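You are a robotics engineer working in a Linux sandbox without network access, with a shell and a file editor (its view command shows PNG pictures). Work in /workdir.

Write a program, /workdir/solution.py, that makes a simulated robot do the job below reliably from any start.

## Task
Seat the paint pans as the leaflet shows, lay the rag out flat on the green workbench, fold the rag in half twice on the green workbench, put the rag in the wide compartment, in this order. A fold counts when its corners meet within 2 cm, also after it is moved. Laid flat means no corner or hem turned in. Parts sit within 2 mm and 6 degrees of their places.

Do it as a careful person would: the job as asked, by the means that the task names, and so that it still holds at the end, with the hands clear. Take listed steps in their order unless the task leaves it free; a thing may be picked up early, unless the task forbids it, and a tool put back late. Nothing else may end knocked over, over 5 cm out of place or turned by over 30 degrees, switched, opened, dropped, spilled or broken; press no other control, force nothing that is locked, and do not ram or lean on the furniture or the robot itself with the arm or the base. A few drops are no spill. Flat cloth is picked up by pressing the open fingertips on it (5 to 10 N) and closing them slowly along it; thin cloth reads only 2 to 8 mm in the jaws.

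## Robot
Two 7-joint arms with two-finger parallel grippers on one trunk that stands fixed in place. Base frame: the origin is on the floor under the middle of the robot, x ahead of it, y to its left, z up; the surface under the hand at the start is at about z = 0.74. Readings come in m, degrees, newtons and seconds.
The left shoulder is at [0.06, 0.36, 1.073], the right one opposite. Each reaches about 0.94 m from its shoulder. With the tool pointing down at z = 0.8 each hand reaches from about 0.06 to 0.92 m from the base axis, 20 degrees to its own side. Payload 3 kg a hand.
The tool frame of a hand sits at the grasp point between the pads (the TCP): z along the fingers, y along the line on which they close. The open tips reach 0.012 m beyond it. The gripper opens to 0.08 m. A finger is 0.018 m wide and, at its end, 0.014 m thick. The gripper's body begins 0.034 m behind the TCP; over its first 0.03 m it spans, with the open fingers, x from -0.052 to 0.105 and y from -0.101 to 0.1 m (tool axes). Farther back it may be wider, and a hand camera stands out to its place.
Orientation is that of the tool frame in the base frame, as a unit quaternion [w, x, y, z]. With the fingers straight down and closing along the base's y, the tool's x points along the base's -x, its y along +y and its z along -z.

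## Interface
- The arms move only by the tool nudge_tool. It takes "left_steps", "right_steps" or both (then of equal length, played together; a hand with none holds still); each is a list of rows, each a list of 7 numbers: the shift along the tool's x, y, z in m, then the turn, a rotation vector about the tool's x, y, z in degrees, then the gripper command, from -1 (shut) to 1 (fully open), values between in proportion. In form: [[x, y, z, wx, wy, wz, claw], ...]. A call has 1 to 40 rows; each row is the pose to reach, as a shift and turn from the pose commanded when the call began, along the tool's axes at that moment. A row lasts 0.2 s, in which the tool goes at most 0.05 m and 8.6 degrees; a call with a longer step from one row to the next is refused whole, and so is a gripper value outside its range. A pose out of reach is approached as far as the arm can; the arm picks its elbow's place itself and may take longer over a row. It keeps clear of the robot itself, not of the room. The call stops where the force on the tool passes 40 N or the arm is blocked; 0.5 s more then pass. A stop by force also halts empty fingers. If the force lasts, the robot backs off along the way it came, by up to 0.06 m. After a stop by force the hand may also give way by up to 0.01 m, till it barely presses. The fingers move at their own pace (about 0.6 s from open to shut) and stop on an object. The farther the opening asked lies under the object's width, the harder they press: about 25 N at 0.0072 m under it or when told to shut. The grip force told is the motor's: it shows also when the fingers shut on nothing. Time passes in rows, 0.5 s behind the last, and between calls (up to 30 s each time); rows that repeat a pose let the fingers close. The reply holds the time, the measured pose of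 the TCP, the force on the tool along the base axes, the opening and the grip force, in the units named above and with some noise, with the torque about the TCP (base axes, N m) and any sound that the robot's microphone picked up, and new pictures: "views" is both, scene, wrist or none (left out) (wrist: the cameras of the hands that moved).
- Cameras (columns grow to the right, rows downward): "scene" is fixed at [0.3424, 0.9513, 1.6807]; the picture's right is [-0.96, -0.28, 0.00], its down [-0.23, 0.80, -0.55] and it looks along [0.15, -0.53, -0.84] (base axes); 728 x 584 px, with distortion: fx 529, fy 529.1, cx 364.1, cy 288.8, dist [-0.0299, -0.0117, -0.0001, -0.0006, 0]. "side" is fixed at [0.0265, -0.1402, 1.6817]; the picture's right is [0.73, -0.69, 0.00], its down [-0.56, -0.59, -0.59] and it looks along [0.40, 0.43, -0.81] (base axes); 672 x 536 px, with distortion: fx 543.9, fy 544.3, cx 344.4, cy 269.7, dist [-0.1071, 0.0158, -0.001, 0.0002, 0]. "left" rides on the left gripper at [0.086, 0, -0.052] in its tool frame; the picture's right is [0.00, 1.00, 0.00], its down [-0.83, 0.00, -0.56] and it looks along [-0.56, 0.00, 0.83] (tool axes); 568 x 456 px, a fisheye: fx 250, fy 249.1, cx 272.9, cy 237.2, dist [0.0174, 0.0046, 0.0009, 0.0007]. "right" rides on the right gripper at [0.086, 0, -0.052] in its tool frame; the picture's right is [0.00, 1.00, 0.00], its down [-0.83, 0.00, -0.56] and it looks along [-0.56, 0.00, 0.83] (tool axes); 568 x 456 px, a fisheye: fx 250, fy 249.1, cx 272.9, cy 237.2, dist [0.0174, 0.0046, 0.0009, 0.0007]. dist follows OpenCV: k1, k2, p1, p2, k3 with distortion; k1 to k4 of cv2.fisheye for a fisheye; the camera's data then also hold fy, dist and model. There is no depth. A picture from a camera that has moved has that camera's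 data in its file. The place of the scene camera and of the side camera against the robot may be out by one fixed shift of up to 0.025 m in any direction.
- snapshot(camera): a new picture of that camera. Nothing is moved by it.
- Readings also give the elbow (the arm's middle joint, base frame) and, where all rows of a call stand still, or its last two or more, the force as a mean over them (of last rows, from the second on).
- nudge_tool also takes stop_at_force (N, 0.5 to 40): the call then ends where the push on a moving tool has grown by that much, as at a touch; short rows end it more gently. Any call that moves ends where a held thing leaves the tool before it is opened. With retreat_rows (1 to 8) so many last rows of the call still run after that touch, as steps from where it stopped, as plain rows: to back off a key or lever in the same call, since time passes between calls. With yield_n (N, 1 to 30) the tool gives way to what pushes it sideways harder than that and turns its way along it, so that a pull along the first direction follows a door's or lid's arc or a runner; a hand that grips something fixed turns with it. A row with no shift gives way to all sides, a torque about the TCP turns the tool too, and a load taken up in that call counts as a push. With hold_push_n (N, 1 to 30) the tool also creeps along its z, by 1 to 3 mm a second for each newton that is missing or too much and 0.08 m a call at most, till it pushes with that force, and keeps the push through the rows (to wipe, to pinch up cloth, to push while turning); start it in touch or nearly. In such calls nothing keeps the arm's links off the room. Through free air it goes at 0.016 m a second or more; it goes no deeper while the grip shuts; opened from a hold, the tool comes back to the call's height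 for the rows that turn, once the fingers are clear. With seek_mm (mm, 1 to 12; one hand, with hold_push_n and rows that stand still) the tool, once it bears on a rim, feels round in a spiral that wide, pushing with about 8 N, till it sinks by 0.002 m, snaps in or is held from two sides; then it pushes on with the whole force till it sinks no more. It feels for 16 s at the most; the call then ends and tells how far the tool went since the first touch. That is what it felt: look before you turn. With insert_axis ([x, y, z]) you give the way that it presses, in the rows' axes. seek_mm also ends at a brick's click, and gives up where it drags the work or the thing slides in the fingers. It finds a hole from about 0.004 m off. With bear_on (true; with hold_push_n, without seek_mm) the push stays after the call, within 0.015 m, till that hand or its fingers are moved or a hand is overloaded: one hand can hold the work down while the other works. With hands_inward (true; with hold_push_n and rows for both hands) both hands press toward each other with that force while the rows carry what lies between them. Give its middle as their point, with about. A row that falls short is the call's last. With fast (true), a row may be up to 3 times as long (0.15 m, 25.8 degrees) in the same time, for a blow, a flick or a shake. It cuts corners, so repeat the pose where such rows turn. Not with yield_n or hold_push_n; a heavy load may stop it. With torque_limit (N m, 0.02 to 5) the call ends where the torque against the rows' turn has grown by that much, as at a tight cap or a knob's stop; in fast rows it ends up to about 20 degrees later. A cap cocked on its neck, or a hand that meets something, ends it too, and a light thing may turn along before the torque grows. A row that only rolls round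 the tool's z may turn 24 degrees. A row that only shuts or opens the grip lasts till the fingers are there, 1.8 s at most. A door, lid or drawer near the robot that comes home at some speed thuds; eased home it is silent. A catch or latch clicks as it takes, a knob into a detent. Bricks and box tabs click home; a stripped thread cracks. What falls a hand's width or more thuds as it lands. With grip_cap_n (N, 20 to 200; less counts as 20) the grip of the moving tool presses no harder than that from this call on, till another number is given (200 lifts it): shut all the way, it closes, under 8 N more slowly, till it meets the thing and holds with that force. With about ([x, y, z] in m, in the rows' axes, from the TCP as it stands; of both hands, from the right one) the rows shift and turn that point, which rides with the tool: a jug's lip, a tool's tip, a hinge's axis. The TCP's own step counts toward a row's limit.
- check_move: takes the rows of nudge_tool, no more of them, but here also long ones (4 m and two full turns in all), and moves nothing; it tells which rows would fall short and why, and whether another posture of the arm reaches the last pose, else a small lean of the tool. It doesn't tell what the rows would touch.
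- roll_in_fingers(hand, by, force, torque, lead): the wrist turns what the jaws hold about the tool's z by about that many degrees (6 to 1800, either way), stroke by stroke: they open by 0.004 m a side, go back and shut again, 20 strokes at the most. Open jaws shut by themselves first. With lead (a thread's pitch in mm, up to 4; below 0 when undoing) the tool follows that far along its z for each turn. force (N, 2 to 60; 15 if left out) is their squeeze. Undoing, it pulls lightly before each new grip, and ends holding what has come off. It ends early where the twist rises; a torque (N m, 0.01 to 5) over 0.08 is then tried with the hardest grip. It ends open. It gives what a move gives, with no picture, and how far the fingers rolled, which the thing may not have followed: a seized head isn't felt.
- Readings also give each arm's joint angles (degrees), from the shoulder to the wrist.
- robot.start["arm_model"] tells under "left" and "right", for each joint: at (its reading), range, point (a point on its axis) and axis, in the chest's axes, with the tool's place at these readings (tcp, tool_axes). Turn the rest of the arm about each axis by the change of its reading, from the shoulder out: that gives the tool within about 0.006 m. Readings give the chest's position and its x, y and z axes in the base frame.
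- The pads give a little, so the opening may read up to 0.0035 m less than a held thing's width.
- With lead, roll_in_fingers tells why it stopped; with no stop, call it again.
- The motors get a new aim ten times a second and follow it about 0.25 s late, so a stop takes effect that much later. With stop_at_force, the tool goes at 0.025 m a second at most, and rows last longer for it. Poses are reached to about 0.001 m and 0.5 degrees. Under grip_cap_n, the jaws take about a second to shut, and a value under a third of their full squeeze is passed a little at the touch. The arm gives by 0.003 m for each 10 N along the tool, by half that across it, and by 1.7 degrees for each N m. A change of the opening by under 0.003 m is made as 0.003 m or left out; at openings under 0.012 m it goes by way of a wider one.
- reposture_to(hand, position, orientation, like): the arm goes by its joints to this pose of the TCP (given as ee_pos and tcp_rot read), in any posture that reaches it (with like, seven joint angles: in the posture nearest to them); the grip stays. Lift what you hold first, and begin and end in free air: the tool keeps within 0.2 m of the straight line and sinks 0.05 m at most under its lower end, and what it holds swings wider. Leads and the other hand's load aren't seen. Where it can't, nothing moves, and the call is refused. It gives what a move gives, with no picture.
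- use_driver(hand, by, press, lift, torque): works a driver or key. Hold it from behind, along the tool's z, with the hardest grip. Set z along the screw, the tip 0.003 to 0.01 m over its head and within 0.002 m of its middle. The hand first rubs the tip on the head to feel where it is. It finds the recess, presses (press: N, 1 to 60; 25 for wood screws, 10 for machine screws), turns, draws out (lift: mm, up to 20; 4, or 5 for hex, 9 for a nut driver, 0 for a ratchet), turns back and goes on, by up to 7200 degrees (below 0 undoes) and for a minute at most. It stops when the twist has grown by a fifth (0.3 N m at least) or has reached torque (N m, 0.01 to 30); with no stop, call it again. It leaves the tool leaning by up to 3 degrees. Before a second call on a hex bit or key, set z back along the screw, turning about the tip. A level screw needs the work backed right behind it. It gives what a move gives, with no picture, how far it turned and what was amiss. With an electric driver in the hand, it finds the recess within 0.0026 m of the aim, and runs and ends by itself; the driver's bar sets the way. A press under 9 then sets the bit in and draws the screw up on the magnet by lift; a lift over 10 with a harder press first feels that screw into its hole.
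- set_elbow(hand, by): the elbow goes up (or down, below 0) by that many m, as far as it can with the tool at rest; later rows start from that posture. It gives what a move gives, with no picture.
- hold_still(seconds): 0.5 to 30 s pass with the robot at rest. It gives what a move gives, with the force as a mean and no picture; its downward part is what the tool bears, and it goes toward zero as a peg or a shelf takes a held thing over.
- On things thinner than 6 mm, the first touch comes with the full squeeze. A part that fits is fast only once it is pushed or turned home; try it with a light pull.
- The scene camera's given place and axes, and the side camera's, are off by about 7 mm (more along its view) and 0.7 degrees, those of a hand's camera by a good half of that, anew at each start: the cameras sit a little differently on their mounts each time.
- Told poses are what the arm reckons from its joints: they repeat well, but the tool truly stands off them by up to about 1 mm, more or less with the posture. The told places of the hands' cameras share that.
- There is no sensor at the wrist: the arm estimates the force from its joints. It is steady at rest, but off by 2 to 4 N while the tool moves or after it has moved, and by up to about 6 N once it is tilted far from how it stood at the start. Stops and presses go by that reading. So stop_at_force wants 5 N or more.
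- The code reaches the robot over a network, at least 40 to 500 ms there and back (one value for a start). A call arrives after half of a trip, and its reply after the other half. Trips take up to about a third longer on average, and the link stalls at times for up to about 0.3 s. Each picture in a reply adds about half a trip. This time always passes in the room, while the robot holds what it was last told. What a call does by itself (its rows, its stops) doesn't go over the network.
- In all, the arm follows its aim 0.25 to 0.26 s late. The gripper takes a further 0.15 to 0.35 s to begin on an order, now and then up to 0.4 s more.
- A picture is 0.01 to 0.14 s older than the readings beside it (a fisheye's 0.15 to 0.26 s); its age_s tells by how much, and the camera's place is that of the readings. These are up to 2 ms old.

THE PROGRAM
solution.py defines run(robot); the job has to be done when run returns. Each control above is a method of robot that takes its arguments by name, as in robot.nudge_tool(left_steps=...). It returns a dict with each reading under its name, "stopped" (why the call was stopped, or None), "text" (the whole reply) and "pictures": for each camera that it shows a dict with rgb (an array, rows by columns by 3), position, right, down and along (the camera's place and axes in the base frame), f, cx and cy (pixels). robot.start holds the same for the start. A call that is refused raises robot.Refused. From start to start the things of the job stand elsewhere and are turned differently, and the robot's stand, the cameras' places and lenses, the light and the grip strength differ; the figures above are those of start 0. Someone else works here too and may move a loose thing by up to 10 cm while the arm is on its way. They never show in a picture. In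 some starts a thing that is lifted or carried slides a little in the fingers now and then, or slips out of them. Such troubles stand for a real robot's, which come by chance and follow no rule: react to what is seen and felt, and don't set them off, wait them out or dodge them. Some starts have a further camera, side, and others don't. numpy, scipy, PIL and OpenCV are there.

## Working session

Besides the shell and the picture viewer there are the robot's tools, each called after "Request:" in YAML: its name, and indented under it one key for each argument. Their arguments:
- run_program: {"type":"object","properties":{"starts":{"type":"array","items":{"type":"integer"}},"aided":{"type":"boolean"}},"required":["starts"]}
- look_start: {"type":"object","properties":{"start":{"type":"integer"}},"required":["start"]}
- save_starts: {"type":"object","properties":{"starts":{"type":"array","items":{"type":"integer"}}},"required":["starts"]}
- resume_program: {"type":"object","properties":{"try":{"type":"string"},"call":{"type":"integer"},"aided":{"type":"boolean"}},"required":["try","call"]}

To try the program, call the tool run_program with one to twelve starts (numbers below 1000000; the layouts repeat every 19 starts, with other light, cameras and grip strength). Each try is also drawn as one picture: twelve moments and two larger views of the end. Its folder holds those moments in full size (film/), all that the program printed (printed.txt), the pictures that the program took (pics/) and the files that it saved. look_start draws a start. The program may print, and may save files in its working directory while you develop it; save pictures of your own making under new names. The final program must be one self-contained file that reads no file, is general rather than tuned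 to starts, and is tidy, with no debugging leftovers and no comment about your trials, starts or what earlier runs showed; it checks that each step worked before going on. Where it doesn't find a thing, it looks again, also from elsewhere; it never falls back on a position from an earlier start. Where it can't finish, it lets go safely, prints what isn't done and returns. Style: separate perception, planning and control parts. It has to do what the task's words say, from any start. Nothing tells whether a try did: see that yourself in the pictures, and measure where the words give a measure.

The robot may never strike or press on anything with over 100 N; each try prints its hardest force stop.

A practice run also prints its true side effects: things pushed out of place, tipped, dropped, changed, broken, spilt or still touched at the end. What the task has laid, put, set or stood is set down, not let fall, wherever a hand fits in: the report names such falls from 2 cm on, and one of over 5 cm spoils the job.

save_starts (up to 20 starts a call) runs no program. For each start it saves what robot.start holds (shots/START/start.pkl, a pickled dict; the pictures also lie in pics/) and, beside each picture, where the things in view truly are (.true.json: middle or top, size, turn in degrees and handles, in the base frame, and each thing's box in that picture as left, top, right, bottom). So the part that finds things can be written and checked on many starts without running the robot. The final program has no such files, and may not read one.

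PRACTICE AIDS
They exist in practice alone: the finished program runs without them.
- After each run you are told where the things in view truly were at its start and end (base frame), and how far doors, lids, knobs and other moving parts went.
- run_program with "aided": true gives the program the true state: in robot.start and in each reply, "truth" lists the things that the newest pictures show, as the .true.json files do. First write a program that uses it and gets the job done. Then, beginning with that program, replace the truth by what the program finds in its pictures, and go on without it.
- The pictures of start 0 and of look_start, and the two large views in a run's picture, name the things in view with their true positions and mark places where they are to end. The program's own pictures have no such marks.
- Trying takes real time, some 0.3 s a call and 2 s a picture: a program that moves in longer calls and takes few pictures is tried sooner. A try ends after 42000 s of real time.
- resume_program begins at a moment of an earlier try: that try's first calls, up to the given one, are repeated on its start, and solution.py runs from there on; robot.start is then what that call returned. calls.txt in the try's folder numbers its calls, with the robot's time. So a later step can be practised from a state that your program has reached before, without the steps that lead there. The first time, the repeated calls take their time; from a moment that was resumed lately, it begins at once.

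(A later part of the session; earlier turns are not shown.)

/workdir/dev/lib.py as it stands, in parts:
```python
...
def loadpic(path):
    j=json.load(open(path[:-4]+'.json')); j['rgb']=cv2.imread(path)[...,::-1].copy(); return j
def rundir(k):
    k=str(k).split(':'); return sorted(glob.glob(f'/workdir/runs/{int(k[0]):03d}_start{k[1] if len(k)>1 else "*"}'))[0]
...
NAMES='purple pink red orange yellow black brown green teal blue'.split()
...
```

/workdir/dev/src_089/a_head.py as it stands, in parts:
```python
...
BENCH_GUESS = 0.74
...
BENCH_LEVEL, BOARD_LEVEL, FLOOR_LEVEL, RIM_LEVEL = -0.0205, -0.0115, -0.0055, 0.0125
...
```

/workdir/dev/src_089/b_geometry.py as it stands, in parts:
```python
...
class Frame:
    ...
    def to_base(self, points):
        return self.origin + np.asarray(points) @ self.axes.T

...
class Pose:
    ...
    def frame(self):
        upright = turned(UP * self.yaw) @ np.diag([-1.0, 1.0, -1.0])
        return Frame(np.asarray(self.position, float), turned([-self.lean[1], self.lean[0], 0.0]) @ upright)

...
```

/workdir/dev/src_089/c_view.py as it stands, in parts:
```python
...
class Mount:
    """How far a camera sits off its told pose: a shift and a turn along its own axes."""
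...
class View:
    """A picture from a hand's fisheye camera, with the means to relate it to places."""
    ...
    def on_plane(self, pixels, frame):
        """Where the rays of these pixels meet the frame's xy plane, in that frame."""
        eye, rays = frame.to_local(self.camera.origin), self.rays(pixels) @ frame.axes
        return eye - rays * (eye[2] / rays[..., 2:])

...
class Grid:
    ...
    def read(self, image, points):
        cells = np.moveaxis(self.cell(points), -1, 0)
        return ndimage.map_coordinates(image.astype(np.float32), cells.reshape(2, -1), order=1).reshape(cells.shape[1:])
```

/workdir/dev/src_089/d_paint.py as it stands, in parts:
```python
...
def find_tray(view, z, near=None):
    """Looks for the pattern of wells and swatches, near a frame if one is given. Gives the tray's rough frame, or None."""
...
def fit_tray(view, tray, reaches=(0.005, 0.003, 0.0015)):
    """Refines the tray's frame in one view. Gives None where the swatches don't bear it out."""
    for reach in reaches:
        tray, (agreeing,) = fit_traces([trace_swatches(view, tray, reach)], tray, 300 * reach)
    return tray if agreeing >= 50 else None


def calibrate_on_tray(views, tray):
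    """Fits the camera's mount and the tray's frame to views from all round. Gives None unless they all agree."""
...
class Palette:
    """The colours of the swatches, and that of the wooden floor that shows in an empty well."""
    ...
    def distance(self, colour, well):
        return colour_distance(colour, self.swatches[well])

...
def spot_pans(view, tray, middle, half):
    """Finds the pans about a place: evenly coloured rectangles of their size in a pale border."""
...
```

```bash
cd /workdir; cat src/m_pans.py; cat runs/089_start145/printed.txt; cat dev/lib.py
```

```text
# ======================================================================================
# Control: seating the pans
# ======================================================================================

class PanWork:
    """Finds the tray and the pans, and seats each pan in the well behind the swatch of its colour."""

    LOOKOUTS = ((0.52, 0.48), (0.60, 0.55), (0.45, 0.35), (0.45, 0.70), (0.35, 0.55))
    # Looks over the paint set, ever farther afield: x and y on the tray, turn, pitch, distance.
    SWEEPS = ([(-0.17, y, 0, 20, 0.2) for y in (-0.02, 0.12, 0.26)],
              [(0.02, y, 0, 15, 0.22) for y in (0.21, 0.0)] + [(-0.17, y, -60, 20, 0.24) for y in (0.05, 0.22)],
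              [(x, y, 0, 20, 0.24) for y in (0.42, -0.2) for x in (-0.17, 0.02)])
    FINGERTIP_GAP = 0.0022

    def __init__(self, arms, hand):
        self.arms, self.hand = arms, hand
        self.tray = None
        self.board = None
        self.palette = None
        self.pans = {}
        self.seated = set()

    def run(self):
        self.locate_tray()
        self.survey()
        self.seat_all()

    def seat_all(self):
        """Seats pans till a look at the tray shows all of them in their places."""
        for _ in range(4):
            for well in range(len(WELLS)):
                if well not in self.seated:
                    self.seat(well)
            self.inspect_tray()
            if len(self.seated) == len(WELLS):
                return
            self.turn_up()
        raise Unfinished(f"{len(WELLS) - len(self.seated)} of the pans are not seated")

    # Moving and looking.

    @property
    def well_yaw(self):
        """The yaw at which the hand closes along the wells."""
        return wrapped(self.tray.yaw - 90, -45, 180)

    def travel(self, goal):
        """Goes to a pose by way of a height that clears everything in the paint set."""
        arms, hand = self.arms, self.hand
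        for attempt in range(2):
            now = arms.pose(hand)
            safe = self.tray.origin[2] + 0.042 + 0.0005 * max(length(now.lean), length(goal.lean))
            far = length((goal.position - now.position)[:2]) > 0.025 or abs(goal.yaw - now.yaw) > 15
            if attempt or far and arms.is_wound(hand):
                open_air = arms.shoulders[hand][:2] + 0.42 * unit((self.tray.origin - arms.shoulders[hand])[:2])
                arms.unwind(hand, Pose(at_height(open_air, safe + 0.1), float(np.clip(goal.yaw, -60, 60))))
                now, far = arms.pose(hand), True
            path = [now.at(max(now.position[2], safe)), goal.at(max(goal.position[2], safe))] if far else []
            arms.go(hand, *path, goal, rest=2)
            if "left the tool" in (arms.reading["stopped"] or ""):
                return False
            if arms.is_at(hand, goal):
                return True
        return False

    def view_from(self, pose):
        self.travel(pose)
        return self.arms.look(self.hand)

    def locate_tray(self):
        """Finds the tray, and calibrates the hand's camera on its swatches."""
        for x, y in self.LOOKOUTS * 2:
            lookout = Pose(np.array([x, y, BENCH_GUESS + 0.28]), 0.0, (3.0, 0.0), MAX_OPENING)
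            self.arms.go(self.hand, self.arms.pose(self.hand).at(lookout.position[2] + 0.02), lookout, rest=3)
            views = [self.arms.look(self.hand)]
            rough = find_tray(views[0], BENCH_GUESS - BENCH_LEVEL)
            self.tray = rough and fit_tray(views[0], rough, (0.005, 0.003))
            if self.tray is None:
                continue
            middle = self.tray.to_base([0.012, 0.0, 0.0])
            for turn, pitch in ((170, 12), (90, 18), (0, 26), (0, 0)):
                views.append(self.view_from(viewpoint(middle, self.well_yaw + turn, pitch, 0.175)))
            tray = calibrate_on_tray(views, self.tray)
            if tray is not None:
                self.tray, self.board, self.palette = tray, tray, Palette(views[1:], tray)
                return
        raise Unfinished("the tray of the paint set was not found")

    def track_tray(self, view):
        """Follows the box, which stands loose on its board. Tells whether this view bore it out."""
        tray = fit_tray(view, self.tray)
        if tray is not None:
            self.tray = tray
            return True
        for turn, distance in ((90, 0.22), (0, 0.3), (140, 0.3)):
            view = self.view_from(viewpoint(self.tray.origin, self.well_yaw + turn, 18, distance, None))
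            rough = find_tray(view, self.tray.origin[2])
            tray = None if rough is None else fit_tray(view, rough, (0.006, 0.005, 0.003, 0.0015))
            if tray is not None:
                self.tray = tray
                return False
        raise Unfinished("the tray of the paint set was lost from sight")

    def sight_tray(self):
        """Looks where the tray stands now."""
        self.track_tray(self.view_from(viewpoint(self.tray.origin, self.well_yaw + 90, 18, 0.22)))
        return self.tray

    def sweep(self, spots):
        """Looks at these spots in turn, giving each view with its target."""
        for x, y, turn, pitch, distance in spots:
            target = self.tray.to_base([x, y, 0.0])
            yield self.view_from(viewpoint(target, self.well_yaw + 90 + turn, pitch, distance)), target

    def find_tipped(self):
        """Looks for a pan that lies on its side or upside down. Gives the frame of its top face and its size, or None."""
        near, middle, far = self.SWEEPS
        known = [seat_frame(self.tray, well).origin for well in self.seated]
        for view, target in self.sweep(middle + near + [(-0.1, y, -90, 28, 0.2) for y in (-0.04, 0.1, 0.24)] + far):
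            for frame, _ in spot_tipped_pans(view, self.tray, target, 0.17):
                if any(length((frame.origin - place)[:2]) < 0.012 for place in known):
                    continue
                known.append(frame.origin)
                views = [self.view_from(viewpoint(frame.origin, self.well_yaw + turn, pitch, 0.16))
                         for turn, pitch in ((0, 15), (0, 28), (90, 28), (90, 15), (170, 18))]
                tipped = place_tipped_pan(views, self.tray, frame.origin)
                if tipped is not None:
                    return tipped
        return None

    def survey(self, wanted=None):
        """Looks over the board for the loose pans, and farther afield while some are missing."""
        wanted = set(range(len(WELLS))) - self.seated if wanted is None else {wanted}
        sightings = []
        for spots in self.SWEEPS:
            for view, target in self.sweep(spots):
                sightings += spot_pans(view, self.tray, target, 0.17)
            self.pans = self.named(sightings)
            if wanted <= set(self.pans):
                return

    def named(self, sightings):
        """The frames of the loose pans among the sightings, by the index of their well."""
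        seats = [seat_frame(self.tray, well).origin for well in self.seated]
        loose = [s for s in sightings if all(length(s.frame.origin - seat) > 0.006 for seat in seats)
                 and not (is_over_tray(s.frame, self.tray) and self.palette.is_wood(s.colour))]
        pans = name_pans(loose, self.palette, sorted(set(range(len(WELLS))) - self.seated))
        return {well: settled(pan) for well, pan in pans.items()}

    def inspect_tray(self):
        """Checks all wells from above, and from close by those that leave a doubt."""
        seated = set()
        for x in (-0.016, 0.086):
            view = self.view_from(viewpoint(self.tray.to_base([x, 0.0, 0.0]), self.well_yaw, 26, 0.16))
            if self.track_tray(view):
                seated |= {well for well in range(len(WELLS)) if self.shows_seated(view, well)}
        self.seated = seated | {well for well in sorted(self.seated - seated) if self.inspect_well(well)}

    def inspect_well(self, well):
        """Tells whether the right pan sits in a well; notes where the pans about it lie if not."""
        for turn, pitch, distance in ((0, 18, 0.14), (90, 22, 0.16), (0, 28, 0.17)):
            seat = seat_frame(self.tray, well).origin
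            view = self.view_from(viewpoint(seat, self.well_yaw + turn, pitch, distance, None))
            if not self.track_tray(view):
                continue
            if self.shows_seated(view, well):
                return True
            self.seated.discard(well)
            seen = self.named(spot_pans(view, self.tray, seat, 0.1))
            self.pans.update(seen)
            if well in seen and seen[well].origin[2] > seat[2] + 0.002:
                break
        return False

    def shows_seated(self, view, well):
        pan = fit_pan(view, seat_frame(self.tray, well), (0.002, 0.0015, 0.0015))
        if pan is None or not is_seated(pan, self.tray, well):
            return False
        colour = patch_colour(view, pan, PAINT_HALF)
        return self.palette.distance(colour, well) < 32 and not self.palette.is_wood(colour)

    # Handling.

    def seat(self, well):
        for _ in range(7):
            if well not in self.pans:
                self.survey(well)
            if well not in self.pans:
                break
            index = self.choose_pan(well)
            grasp, held = self.pick(index)
            if held is None:
                continue
            if index != well or not grasp.direct:
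                self.park(index, held)
            elif self.insert(well, held):
                self.seated.add(well)
                self.pans.pop(well, None)
                return

    def obstacles(self, but=None):
        others = [pan for k, pan in self.pans.items() if k != but] + [seat_frame(self.tray, k) for k in self.seated]
        return set_blocks(self.tray, self.board) + [pan_block(pan) for pan in others]

    def grasp_for(self, index, barred=(), favoured=None):
        return plan_pan_grasp(self.pans[index], self.obstacles(index), self.arms.shoulders[self.hand], self.well_yaw + 70, barred, favoured)

    def choose_pan(self, well):
        """The pan for this well if there is room to take it, else a neighbour that is in its way."""
        distances = {k: length(pan.origin - self.pans[well].origin) for k, pan in self.pans.items()}
        for index in sorted(distances, key=distances.get):
            grasp = self.grasp_for(index) if distances[index] < 0.065 else None
            if grasp is not None and grasp.room > 0.0015:
                return index
        return well

    def approach(self, index):
        """Hovers over a pan and looks at it till the planned grasp is borne out. Gives it, or None."""
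        arms, hand = self.arms, self.hand
        barred, looked_from = [], None
        for _ in range(6):
            grasp = self.grasp_for(index, barred, looked_from)
            if grasp is None:
                break
            hover = grasp.pose.backed(0.045)
            if looked_from is not None and arms.is_at(hand, hover, 0.015, 7):
                return grasp
            if not self.travel(hover):
                barred.append(hover)
                continue
            seen = self.named(spot_pans(arms.look(hand), self.tray, self.pans[index].origin, 0.1))
            if index not in seen:
                above = viewpoint(self.pans[index].origin, self.well_yaw + 90, 25, 0.18)
                seen = self.named(spot_pans(self.view_from(above), self.tray, self.pans[index].origin, 0.15))
            if index not in seen:
                break
            self.pans.update(seen)
            looked_from = hover
        del self.pans[index]
        return None

    def pick(self, index):
        """Takes a pan. Gives the grasp and the pan's frame in the tool, which is None after a miss."""
        grasp = self.approach(index)
        return grasp, grasp and self.take(grasp, self.pans.pop(index))

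    def take(self, grasp, pan):
        """Grips a pan from just over it and lifts it. Gives its frame in the tool, or None after a miss."""
        arms, hand = self.arms, self.hand
        arms.go(hand, grasp.pose.backed(0.03), grasp.pose.backed(0.015), rest=1)
        if arms.go(hand, grasp.pose, step=0.005, stop_at_force=9):
            arms.grip([hand], 0.0)
            if abs(arms.width(hand) - grasp.width + 0.001) < 0.003:
                held = arms.pose(hand).frame.inverse().carrying(pan)
                arms.go(hand, grasp.pose.backed(0.03).opened(0.0), step=0.02)
                return replace(held, origin=held.origin * [1, 0, 1])
            arms.grip([hand], grasp.pose.opening)
        arms.go(hand, grasp.pose.backed(0.045), step=0.02)
        return None

    def turn_up(self):
        """Rolls a pan that has tipped over from face to face, always the same way, till its paint is on top."""
        arms, hand = self.arms, self.hand
        for _ in range(7):
            tipped = self.find_tipped()
            if tipped is None:
                return
            pan, size = tipped
            grasp = plan_pan_grasp(pan, self.obstacles(), arms.shoulders[hand], self.well_yaw + 70,
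                                   favoured=rolling_start(pan, self.well_yaw), size=size)
            held = self.take(grasp, pan) if grasp and self.travel(grasp.pose.backed(0.045)) else None
            pose = held and plan_roll(held, size, self.tray, self.well_yaw)
            if pose and self.carry(pose.shifted(UP * 0.03)):
                arms.go(hand, pose, step=0.005, stop_at_force=9)
                self.let_go()
            view, target = next(self.sweep(self.SWEEPS[1]))
            self.pans = self.named(spot_pans(view, self.tray, target, 0.17))
            if self.pans:
                return

    def carry(self, goal):
        """Brings the held pan to a pose. Tells whether it is still between the fingers."""
        self.travel(goal)
        if self.arms.width(self.hand) > 0.01:
            return True
        self.pans.clear()
        return False

    def let_go(self):
        arms, hand = self.arms, self.hand
        arms.grip([hand], max(arms.width(hand), 0.03) + 0.008)
        arms.go(hand, arms.pose(hand).backed(0.03), step=0.015)

    def park(self, index, held):
        """Sets a pan down in the wide compartment, where there is room to take it by its ends."""
        goal = parking_frame(self.tray, self.pans.values())
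        if abs(held.axes[1, 1]) > 0.7:
            goal = goal.moved(np.zeros(3), UP * 90)
        pose = parking_pose(held, goal, self.well_yaw)
        if self.carry(pose.shifted(UP * 0.03)):
            self.arms.go(self.hand, pose.shifted(UP * 0.008), step=0.02)
            self.arms.go(self.hand, pose, step=0.004, stop_at_force=7)
            self.pans[index] = goal
            self.let_go()

    def insert(self, well, held):
        """Lowers the held pan into its well, lets go, and tells whether it sits there."""
        arms, hand = self.arms, self.hand
        for attempt in range(4):
            if not self.carry(carrying_pose(held, seat_frame(self.tray, well), self.well_yaw).shifted(UP * 0.04)):
                return False
            view = arms.look(hand)
            sag = measure_sag(view, arms.pose(hand).frame.carrying(held))
            if sag > 0.0012:
                held = held.moved(-UP * sag)
            if self.track_tray(view) and self.lower_into(well, held, feel=attempt > 0):
                break
        self.let_go()
        return self.inspect_well(well)

    def lower_into(self, well, held, feel):
        """Goes down as far as the fingers allow, feeling for the well if asked to. Tells whether the pan is in."""
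        arms, hand = self.arms, self.hand
        pose = carrying_pose(held, seat_frame(self.tray, well), self.well_yaw)
        rim = pose.position[2] - FLOOR_LEVEL
        lowest = pose.position[2] + max(0.001, self.tray.origin[2] + self.FINGERTIP_GAP - fingertip_height(pose))
        inside = max(lowest + 0.0008, rim - 0.0022)
        arms.go(hand, pose.at(rim + 0.01), step=0.02, rest=1)
        for height in (0.005, 0.003, 0.002):
            arms.slide(hand, at_height(pose.position, rim + height), rest=1)
            if length((arms.pose(hand).position - pose.position)[:2]) < 0.0003:
                break
        arms.slide(hand, at_height(pose.position, lowest), step=0.003, stop_at_force=7)
        if not feel or arms.pose(hand).position[2] < inside:
            return arms.pose(hand).position[2] < inside
        arms.grip([hand], 0.0, hold_push_n=5, seek_mm=3)
        place = arms.pose(hand).position
        arms.slide(hand, at_height(place, max(lowest, place[2] + 0.001)))
        return place[2] < inside
Not done: 2 of the pans are not seated. The rag has not been laid out, folded or stowed.
import glob,json,sys,types,cv2,numpy as np
src=''.join(open(f).read() for f in sorted(glob.glob('/workdir/src/*.py')))
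exec(compile(src,'SRC','exec'),globals())
np.set_printoptions(suppress=True,precision=2,linewidth=160)
sys.path.insert(0,'/workdir')
from montage import montage
def loadpic(path):
    j=json.load(open(path[:-4]+'.json')); j['rgb']=cv2.imread(path)[...,::-1].copy(); return j
def rundir(k):
    k=str(k).split(':'); return sorted(glob.glob(f'/workdir/runs/{int(k[0]):03d}_start{k[1] if len(k)>1 else "*"}'))[0]
def runviews(d,cam='left',mount=None):
    mount=mount or Mount(); out=[]
    for f in sorted(glob.glob(f'{rundir(d)}/pics/*_{cam}.png')):
        if '/000_' in f: continue
        v=View(loadpic(f),mount); v.name=f.split('/')[-1][:-4]; out.append(v)
    return out
def truth(s):
    T={}
    for f in glob.glob(f'/workdir/shots/{s%19}/pics/*.true.json'):
        for t in json.load(open(f))['things']: T[t['name']]=t
    return T
NAMES='purple pink red orange yellow black brown green teal blue'.split()
def bgr(im): return np.clip(im,0,255).astype(np.uint8)[...,::-1].copy()
```

```bash
cd /workdir; ls runs/089_start145/pics | head -60 | tr '\n' ' '; cat montage.py; cat > /tmp/p145.py <<'E'
exec(open('/workdir/dev/lib.py').read())
import os
fs=sorted(glob.glob(rundir('89:145')+'/pics/*_left.png'))[1:]
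m=Mount()
V=[View(loadpic(f),m) for f in fs[:5]]
r=find_tray(V[0],BENCH_GUESS-BENCH_LEVEL); t=fit_tray(V[0],r,(0.005,0.003))
tray=calibrate_on_tray(V,t); P=Palette(V[1:],tray)
print(tray.origin,tray.yaw)
for n,s in zip(NAMES,P.swatches): print(n,s)
print('wood',P.wood)
ims=[]
for f in fs[5:17]:
    v=View(loadpic(f),m)
    c=v.camera; 
    tgt=v.on_plane(np.array([[273,237.]]),tray)[0]; tgt=tray.to_base(tgt)
    S=spot_pans(v,tray,tgt,0.2)
    print(f.split('/')[-1])
    for s in S:
        d=[P.distance(s.colour,w) for w in range(10)]
        print('  ',np.round(s.frame.origin,3)*1000,s.colour,NAMES[int(np.argmin(d))],round(min(d),1),round(s.distance,3))
    ims.append(cv2.imread(f))
cv2.imwrite('/workdir/v/a.png',np.vstack([np.hstack(ims[i:i+3]) for i in (0,3)]))
E
python /tmp/p145.py
```

```text
000_left.json 000_left.png 000_right.json 000_right.png 000_scene.json 000_scene.png 000_side.json 000_side.png 004_left.json 004_left.png 007_left.json 007_left.png 009_left.json 009_left.png 012_left.json 012_left.png 014_left.json 014_left.png 017_left.json 017_left.png 019_left.json 019_left.png 025_left.json 025_left.png 027_left.json 027_left.png 030_left.json 030_left.png 032_left.json 032_left.png 035_left.json 035_left.png 037_left.json 037_left.png 040_left.json 040_left.png 043_left.json 043_left.png 045_left.json 045_left.png 048_left.json 048_left.png 055_left.json 055_left.png 066_left.json 066_left.png 069_left.json 069_left.png 071_left.json 071_left.png 074_left.json 074_left.png 076_left.json 076_left.png 079_left.json 079_left.png 081_left.json 081_left.png 084_left.json 084_left.png import sys, cv2, numpy as np
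def montage(paths,out,cols=3,scale=1.0,labels=None):
    ims=[cv2.imread(p) if isinstance(p,str) else p for p in paths]
    ims=[i if i is not None else np.zeros((10,10,3),np.uint8) for i in ims]
    ims=[cv2.resize(i,None,fx=scale,fy=scale,interpolation=cv2.INTER_AREA if scale<1 else cv2.INTER_CUBIC) for i in ims]
    H=max(i.shape[0] for i in ims);W=max(i.shape[1] for i in ims)
    rows=(len(ims)+cols-1)//cols
    M=np.zeros((rows*H,cols*W,3),np.uint8)
    for k,i in enumerate(ims):
        r,c=divmod(k,cols); M[r*H:r*H+i.shape[0],c*W:c*W+i.shape[1]]=i
        if labels: cv2.putText(M,str(labels[k]),(c*W+5,r*H+20),0,0.7,(0,0,255),2)
    cv2.imwrite(out,M)
[0.5  0.53 0.76] 0.3151450211924857
purple [35.59 16.12 55.02]
pink [98.43 46.75 64.24]
red [82.53 12.29 11.09]
orange [102.52  46.16   9.23]
yellow [101.95  81.92   7.3 ]
black [16.01 15.31 15.73]
brown [46.58 26.78 16.06]
green [26.48 59.2  22.01]
teal [15.93 57.15 62.11]
blue [18.11 30.13 74.62]
wood [63.01 43.45 27.06]
017_left.png
   [373. 497. 762.] [14.09 25.67 66.89] blue 3.9 0.208
   [359. 567. 760.] [78.43 11.11 10.2 ] red 2.0 0.21
   [356. 620. 761.] [ 8.76 50.68 54.61] teal 5.3 0.229
   [295. 566. 761.] [23.05 55.57 17.7 ] green 3.0 0.195
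019_left.png
   [375. 496. 759.] [16.13 28.1  70.36] blue 2.3 0.26
   [359. 566. 760.] [81.87 14.48 13.03] red 1.5 0.219
   [356. 619. 761.] [11.42 53.6  57.61] teal 2.9 0.203
   [295. 566. 761.] [24.81 57.2  19.81] green 2.0 0.203
   [295. 648. 762.] [104.52  47.13  10.72] orange 2.7 0.184
   [258. 717. 760.] [72.44 58.47 53.93] brown 7.1 0.198
   [451. 608. 788.] [40.8  27.05 15.17] brown 4.4 0.238
025_left.png
   [358. 618. 761.] [13.36 52.95 56.51] teal 3.4 0.264
   [328. 862. 760.] [13.39 12.94 12.85] black 1.2 0.204
   [254. 855. 751.] [38.7  20.46 58.4 ] purple 2.8 0.205
   [259. 717. 759.] [55.01 35.92 26.13] brown 4.4 0.2
027_left.png
   [479. 579. 776.] [59.82 40.48 25.8 ] brown 7.9 0.246
   [358. 564. 759.] [93.7  18.77 17.8 ] red 5.6 0.281
   [356. 618. 760.] [17.34 63.38 68.11] teal 3.7 0.25
   [327. 861. 761.] [29.67 28.82 29.14] black 3.3 0.26
   [575. 576. 772.] [57.26 38.58 23.31] brown 7.5 0.28
   [478. 611. 777.] [55.58 37.42 22.94] brown 6.6 0.226
030_left.png
   [477. 471. 784.] [57.45 39.3  24.28] brown 7.3 0.188
   [476. 591. 786.] [56.17 38.49 23.63] brown 7.1 0.185
   [373. 496. 761.] [23.98 36.06 83.33] blue 4.2 0.213
   [358. 565. 762.] [98.21 36.01 36.08] red 7.4 0.217
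   [356. 618. 762.] [28.41 67.41 72.01] teal 4.8 0.232
   [475. 502. 786.] [61.19 42.06 25.97] brown 8.9 0.178
032_left.png
   [375. 495. 758.] [14.87 26.86 70.01] blue 2.4 0.273
   [359. 566. 759.] [81.71 13.29 12.02] red 1.6 0.241
   [357. 619. 759.] [10.85 53.94 57.79] teal 3.1 0.232
   [295. 565. 758.] [24.77 57.11 19.8 ] green 2.1 0.235
   [295. 648. 759.] [103.83  47.29  11.81] orange 1.6 0.225
   [258. 717. 759.] [76.39 63.33 59.42] brown 7.7 0.245
035_left.png
   [357. 617. 759.] [14.02 55.12 59.46] teal 2.2 0.297
   [328. 862. 759.] [15.11 14.11 14.35] black 2.0 0.237
   [253. 855. 750.] [42.46 23.75 63.02] purple 4.3 0.245
   [258. 716. 756.] [59.89 39.74 29.92] brown 6.7 0.247
037_left.png
   [329. 860. 758.] [13.02 12.55 12.53] black 1.6 0.251
   [255. 853. 748.] [36.07 18.03 54.66] purple 1.2 0.255
040_left.png
   [327. 860. 760.] [34.15 33.97 34.1 ] black 3.5 0.274
043_left.png
   [374. 500. 758.] [19.51 34.85 90.09] blue 7.2 0.301
045_left.png
   [569. 481. 783.] [63.53 42.82 25.84] brown 10.2 0.274
   [567. 447. 788.] [59.15 39.65 23.54] brown 8.5 0.252
   [478. 482. 780.] [68.46 46.51 28.83] brown 12.6 0.254
   [478. 451. 780.] [65.05 45.08 28.43] brown 10.9 0.237
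   [371. 499. 758.] [29.08 41.6  93.  ] blue 8.1 0.296
048_left.png
   [254. 855. 753.] [41.54 22.2  60.82] purple 3.4 0.122
```

View /workdir/v/a.png

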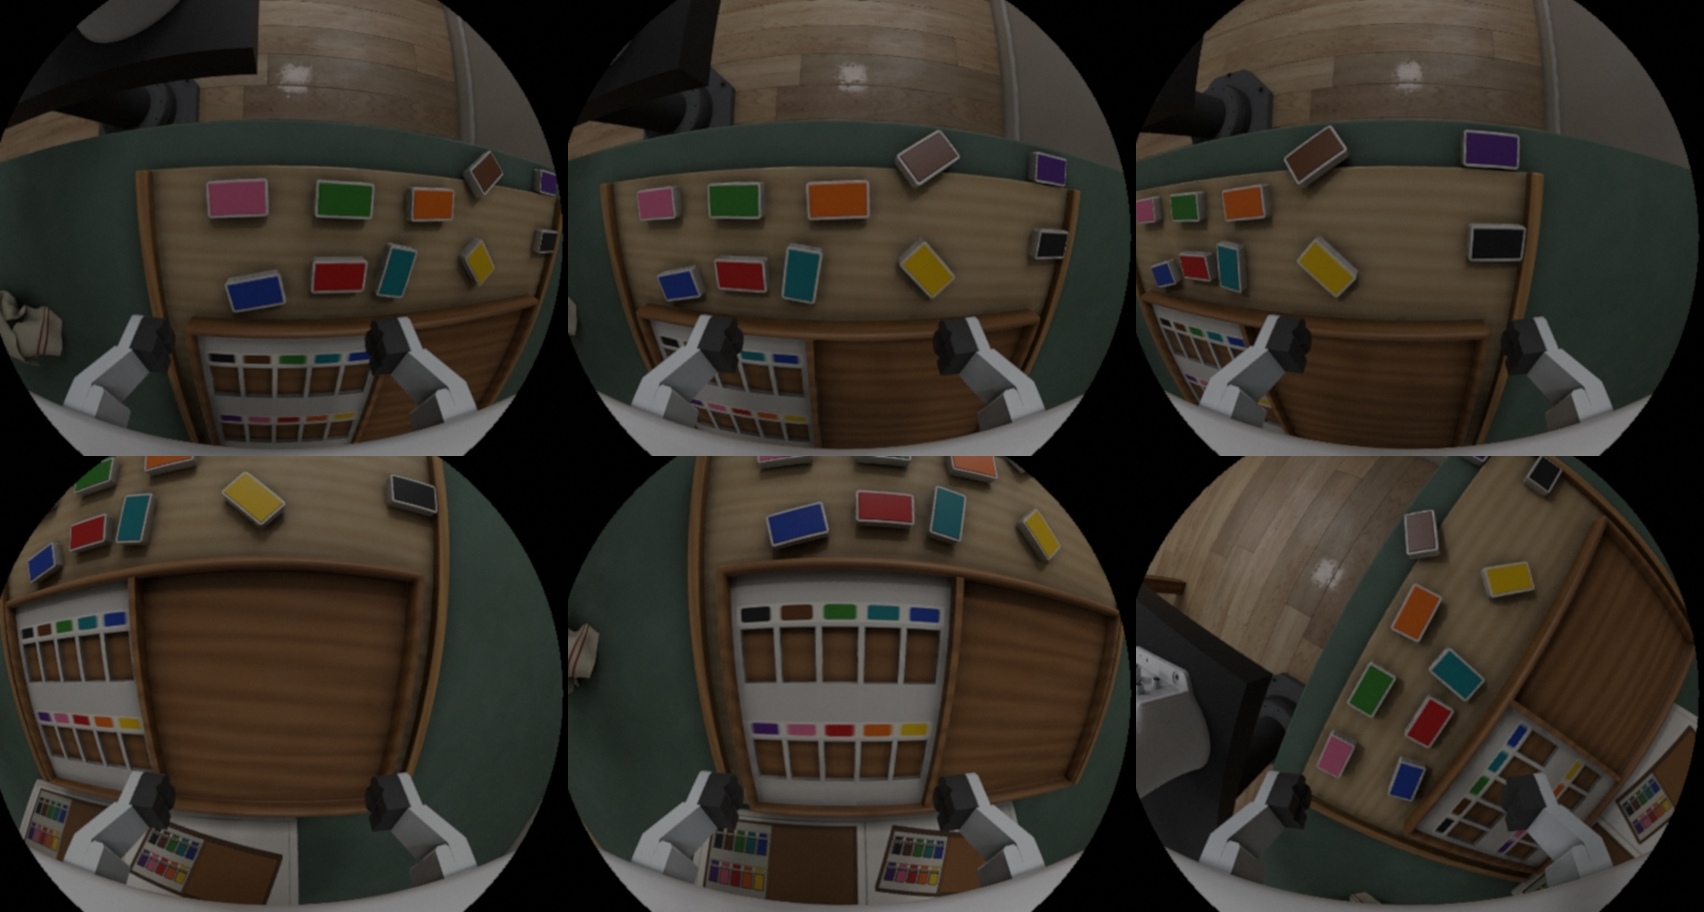

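```bash
cd /workdir; cat src/a_head.py src/c_view.py src/k_arms.py src/z_job.py
```

```text
"""Seats the paint pans, then lays out, folds and stows the rag.

Parts: geometry, perception, planning, control, and the job that ties them together.
Lengths are in metres, angles in degrees, and places in the base frame unless said otherwise.
"""
from copy import copy
from dataclasses import dataclass, replace
from itertools import cycle, permutations, product, takewhile

import cv2
import numpy as np
from scipy import ndimage
from scipy.optimize import least_squares, linear_sum_assignment
from scipy.spatial.transform import Rotation

# The robot.
SIDES = {"left": 1, "right": -1}
BENCH_GUESS = 0.74
MAX_OPENING = 0.08
TIP_REACH = 0.012
WRIST_LENGTH = 0.207
FINGER_WIDTH = 0.018
FINGER_PROFILE = ((0.0, 0.014), (0.015, 0.014), (0.031, 0.026), (0.046, 0.026))  # height, thickness
BODY_SPANS = (((-0.052, 0.035), (-0.101, 0.101)), ((0.035, 0.105), (-0.045, 0.045)))  # x, y
CAMERA_PLACE = np.array([0.086, 0.0, -0.052])
CAMERA_AXIS = np.array([-0.563, 0.0, 0.826])

# A pan, in a frame on the middle of its top face with x along its length.
PAN_SIZE = np.array([0.046, 0.028, 0.014])
PAINT_HALF = np.array([0.02125, 0.0123])

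# The paint set, in the frame of the tray: on its top face, amid the swatches, x toward the leaflet.
# Each well lies behind the swatch of its colour; they are listed in the leaflet's order.
SWATCH_HALF = np.array([0.0061, 0.0128])
SWATCHES = np.array([[x, 0.034 * k, 0.0] for x in (0.051, -0.051) for k in range(-2, 3)])
WELLS = SWATCHES + [0.0348, 0.0001, 0.0]
WELL_HALF = np.array([0.0236, 0.0146])
TRAY_LOW, TRAY_HIGH = np.array([-0.084, -0.089]), np.array([0.144, 0.089])
BENCH_LEVEL, BOARD_LEVEL, FLOOR_LEVEL, RIM_LEVEL = -0.0205, -0.0115, -0.0055, 0.0125
COMPARTMENT_MIDDLE = np.array([0.030, 0.2105, FLOOR_LEVEL])
COMPARTMENT_HALF = np.array([0.113, 0.112])
BOARD = (np.array([-0.227, -0.1325, BENCH_LEVEL]), np.array([0.163, 0.3675, BOARD_LEVEL]))
BOX = (np.array([-0.0925, -0.0975, BOARD_LEVEL]), np.array([0.1525, 0.3325, RIM_LEVEL]))
LEAFLET = (np.array([0.205, -0.17, BENCH_LEVEL]), np.array([0.45, 0.39, 0.2]))
RAIL_WIDTH, RAIL_LEVEL, WALL = 0.012, 0.0005, 0.009

# The rag.
RAG_SIDE = 0.315
SQUEEZED_LAYER, PRESSED_LAYER, LOOSE_LAYER = 0.0011, 0.00125, 0.002


class Unfinished(Exception):
    """A step could not be done."""


class Setback(Exception):
    """The rag has come out of shape or out of the fingers, and has to be laid out anew."""


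# ======================================================================================
# Perception: pictures
# ======================================================================================

class Mount:
    """How far a camera sits off its told pose: a shift and a turn along its own axes."""

    def __init__(self):
        self.error = np.zeros(6)


class View:
    """A picture from a hand's fisheye camera, with the means to relate it to places."""

    def __init__(self, picture, mount):
        self.rgb = np.asarray(picture["rgb"], np.float32)
        left, _, right = np.linalg.svd(np.array([picture[key] for key in ("right", "down", "along")], float).T)
        self.told = Frame(np.array(picture["position"], float), left @ right)
        self.focal = np.array([picture["f"], picture.get("fy", picture["f"])])
        self.middle = np.array([picture["cx"], picture["cy"]])
        self.lens = np.array([*picture.get("dist", [0.0] * 4)[3::-1], 1.0])
        self.mount = mount

    @property
    def camera(self):
        return self.told.moved(self.mount.error[:3], self.mount.error[3:])

    def negative(self):
        """The same view with light and dark exchanged."""
        view = copy(self)
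        view.rgb = 255 - self.rgb
        return view

    def project(self, points):
        local = self.camera.to_local(points)
        radius = np.hypot(local[..., 0], local[..., 1]) + 1e-12
        angle = np.arctan2(radius, local[..., 2])
        spread = angle * np.polyval(self.lens, angle ** 2) / radius
        return local[..., :2] * spread[..., None] * self.focal + self.middle

    def rays(self, pixels):
        flat = (np.asarray(pixels, float) - self.middle) / self.focal
        radius = np.linalg.norm(flat, axis=-1, keepdims=True) + 1e-12
        angle = radius
        for _ in range(5):
            angle = radius / np.polyval(self.lens, angle ** 2)
        return np.concatenate([flat * np.sin(angle) / radius, np.cos(angle)], -1) @ self.camera.axes.T

    def on_plane(self, pixels, frame):
        """Where the rays of these pixels meet the frame's xy plane, in that frame."""
        eye, rays = frame.to_local(self.camera.origin), self.rays(pixels) @ frame.axes
        return eye - rays * (eye[2] / rays[..., 2:])

    def colours(self, points):
        pixels = self.project(points).astype(np.float32)
        rows = pixels.reshape(-1, pixels.shape[-2], 2)
        colours = cv2.remap(self.rgb, rows[..., 0], rows[..., 1], cv2.INTER_CUBIC)
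        return np.maximum(colours, 0.0).reshape(*pixels.shape[:-1], 3)

    def shows(self, points):
        """Whether the points lie within the picture and above the gripper's body in it."""
        pixels = self.project(points)
        local = self.camera.to_local(points)
        height, width = self.rgb.shape[:2]
        return ((pixels > 2).all(-1) & (pixels < [width - 3, height - 3]).all(-1)
                & (np.linalg.norm((pixels - self.middle) / self.focal, axis=-1) < 1.1)
                & (local[..., 1] < 0.85 * local[..., 2]))


class Grid:
    """A level raster: its rows run along x and its columns along y."""

    def __init__(self, middle, half, z, step):
        self.step, self.z = step, z
        self.corner = np.asarray(middle[:2], float) - half
        self.shape = tuple(np.round(2 * np.broadcast_to(half, 2) / step).astype(int))

    def points(self):
        return self.place(np.moveaxis(np.indices(self.shape), 0, -1))

    def place(self, cells):
        flat = self.corner + np.asarray(cells, float) * self.step
        return np.concatenate([flat, np.full(flat.shape[:-1] + (1,), self.z)], -1)

    def cell(self, points):
        return (np.asarray(points)[..., :2] - self.corner) / self.step

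    def read(self, image, points):
        cells = np.moveaxis(self.cell(points), -1, 0)
        return ndimage.map_coordinates(image.astype(np.float32), cells.reshape(2, -1), order=1).reshape(cells.shape[1:])


# ======================================================================================
# Control: the arms
# ======================================================================================

class Arms:
    """Moves the hands through poses and keeps the latest readings."""

    ROW_SHIFT, ROW_TURN, CALL_ROWS, CALL_TURN = 0.045, 8.0, 40, 150.0
    FORCE_ERROR = 4.0

    def __init__(self, robot):
        self.robot = robot
        self.reading = robot.start
        self.yaws = {"left": 0.0, "right": 0.0}
        self.openings = {hand: min(self.width(hand), MAX_OPENING) for hand in self.yaws}
        self.mounts = {hand: Mount() for hand in self.yaws}
        self.tares = {hand: 0.0 for hand in self.yaws}
        chest = Frame(np.array(robot.start["chest position"]), np.array(robot.start["chest axes"]).T)
        self.shoulders = {hand: chest.to_base(robot.start["arm_model"][hand]["point"][0]) for hand in self.yaws}

    def pose(self, hand):
        w, x, y, z = self.reading[hand + "_tcp_rot"]
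        frame = Frame(np.array(self.reading[hand + "_ee_pos"], float), Rotation.from_quat([x, y, z, w]).as_matrix())
        return Pose.of(frame, self.yaws[hand])

    def width(self, hand):
        return self.reading[hand + "_gripper_width"]

    def tare(self, hands):
        """Notes what upward force hands read that stand in free air."""
        for hand in hands:
            self.tares[hand] = float(np.clip(self.reading[hand + "_ft_force"][2], -self.FORCE_ERROR, self.FORCE_ERROR))

    def load(self, hand):
        """How hard a hand bears on what lies under it."""
        return self.reading[hand + "_ft_force"][2] - self.tares[hand]

    def look(self, hand):
        return View(self.robot.snapshot(camera=hand)["pictures"][hand], self.mounts[hand])

    def is_at(self, hand, pose, distance=0.006, angle=3.0):
        now = self.pose(hand)
        return length(now.position - pose.position) < distance and self._angle(now, pose) < angle

    def go(self, hand, *path, **options):
        return self.follow({hand: path}, **options)

    def follow(self, paths, step=ROW_SHIFT, rest=0, push=None, **options):
        """Takes each hand along its poses, all in step, then rests for so many rows. With a push, they bear down meanwhile.

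        Gives False if the robot stopped on the way or fell short of it.
        """
        hands = list(paths)
        if push:
            options["hold_push_n"] = push + float(np.mean([self.tares[hand] for hand in hands]))
        stations = list(zip(*paths.values()))
        stations += stations[-1:] * rest
        while stations:
            starts = [self.pose(hand) for hand in hands]
            rows = self._rows(starts, stations, step)
            turns = [max(map(self._angle, starts, row)) for row in rows[:self.CALL_ROWS]]
            count = next((k for k, turn in enumerate(turns) if turn > self.CALL_TURN), len(turns))
            steps = {hand + "_steps": [self._encode(hand, start, row[k]) for row in rows[:count]]
                     for k, (hand, start) in enumerate(zip(hands, starts))}
            self.reading = self.robot.nudge_tool(**steps, **options)
            for hand, start, end in zip(hands, starts, rows[count - 1]):
                self.yaws[hand] = (start.yaw + end.yaw) / 2
                self.yaws[hand] = self.pose(hand).yaw
            short = any(length(self.pose(hand).position - end.position) > 0.03 for hand, end in zip(hands, rows[count - 1]))
            if self.reading["stopped"] or short:
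                return False
            stations = rows[count:]
        return True

    def grip(self, hands, opening, rows=2, **options):
        """Sets the opening while the hands stand still."""
        return self.follow({hand: [self.pose(hand).opened(opening)] * rows for hand in hands}, **options)

    def slide(self, hand, position, **options):
        """Shifts a hand without turning it, which is the most exact way to move it."""
        return self.go(hand, replace(self.pose(hand), position=position), **options)

    def is_wound(self, hand):
        """Whether the shoulder or the forearm has twisted far round."""
        joints = self.reading[hand + "_joint angles"]
        return abs(joints[2]) > 85 or abs(joints[4]) > 110

    def unwind(self, hand, pose):
        """Goes by the joints to a pose in free air, with the elbow up and the arm untwisted."""
        now = self.pose(hand)
        self.go(hand, now.shifted(at_height(0.3 * (pose.position - now.position), 0.0)).at(pose.position[2]))
        mirror = 1 if hand == "left" else -1
        azimuth = heading(pose.position - self.shoulders[hand])
        x, y, z, w = map(float, Rotation.from_matrix(pose.frame.axes).as_quat())
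        like = [-mirror * azimuth, 5.0, 0.0, 140.0, 0.0, 35.0, float(mirror * (pose.yaw - azimuth))]
        try:
            self.reading = self.robot.reposture_to(hand=hand, position=[*map(float, pose.position)],
                                                   orientation=[w, x, y, z], like=like)
        except self.robot.Refused:
            return
        self.yaws[hand] = pose.yaw

    def _rows(self, starts, stations, step):
        rows = []
        for ends in stations:
            count = max(max(length(b.position - a.position) / step, self._sweep(a, b) / self.ROW_TURN)
                        for a, b in zip(starts, ends))
            count = max(1, int(np.ceil(count - 1e-6)))
            rows += [[a.blend(b, k / count) for a, b in zip(starts, ends)] for k in range(1, count + 1)]
            starts = ends
        return rows

    def _encode(self, hand, start, pose):
        if pose.opening is not None:
            self.openings[hand] = float(np.clip(pose.opening, 0.0, MAX_OPENING))
        change = start.frame.inverse().carrying(pose.frame)
        turn = Rotation.from_matrix(change.axes).as_rotvec(degrees=True)
        return [*map(float, change.origin), *map(float, turn), 2 * self.openings[hand] / MAX_OPENING - 1]

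    @staticmethod
    def _sweep(a, b):
        """No less than the angle through which a hand turns on its way between two poses."""
        leaning = np.radians(max(length(a.lean), length(b.lean)))
        bend, twist = length(np.subtract(b.lean, a.lean)), abs(b.yaw - a.yaw)
        return float(np.sqrt(bend ** 2 + twist ** 2 + bend * twist * leaning))

    @staticmethod
    def _angle(a, b):
        return float(np.degrees(Rotation.from_matrix(a.frame.axes.T @ b.frame.axes).magnitude()))


# ======================================================================================
# The job
# ======================================================================================

def put_rag_away(rag, pans, rounds=12):
    """Lays the rag flat, folds it twice and stows it; begins again where one of these goes wrong."""
    rag.locate_bench()
    carried = None
    for rounds_left in reversed(range(rounds)):
        try:
            if carried:
                rag.fetch(pans.sight_tray(), carried.hue)
                pans.seat_all()
                carried = None
            strip, way = rag.fold_once(*rag.lay_flat())
            pad, corner_heading = rag.fold_again(strip, way)
            if rounds_left and rag.tip_gap(pad, corner_heading) > MOST_GAP:
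                raise Setback("the corners of the folded rag do not meet")
            tray = pans.sight_tray()
            rag.take_corners(pad, corner_heading)
            carried = pad
            rag.stow(tray)
            return
        except Setback as setback:
            reason = str(setback)
            print(f"Setback: {reason}.")
            rag.let_go()
    raise Unfinished(reason)


def run(robot):
    arms = Arms(robot)
    pans, rag = PanWork(arms, "left"), None
    try:
        arms.go("right", Pose(arms.shoulders["right"] + [0.39, 0.16, -0.05], 0.0))
        pans.run()
        rag = RagWork(arms, pans.board)
        put_rag_away(rag, pans)
        print("The pans are seated, and the rag lies folded in the wide compartment.")
    except Exception as trouble:
        (rag or pans).let_go()
        print(f"Not done: {trouble}." + ("" if rag else " The rag has not been laid out, folded or stowed."))
```

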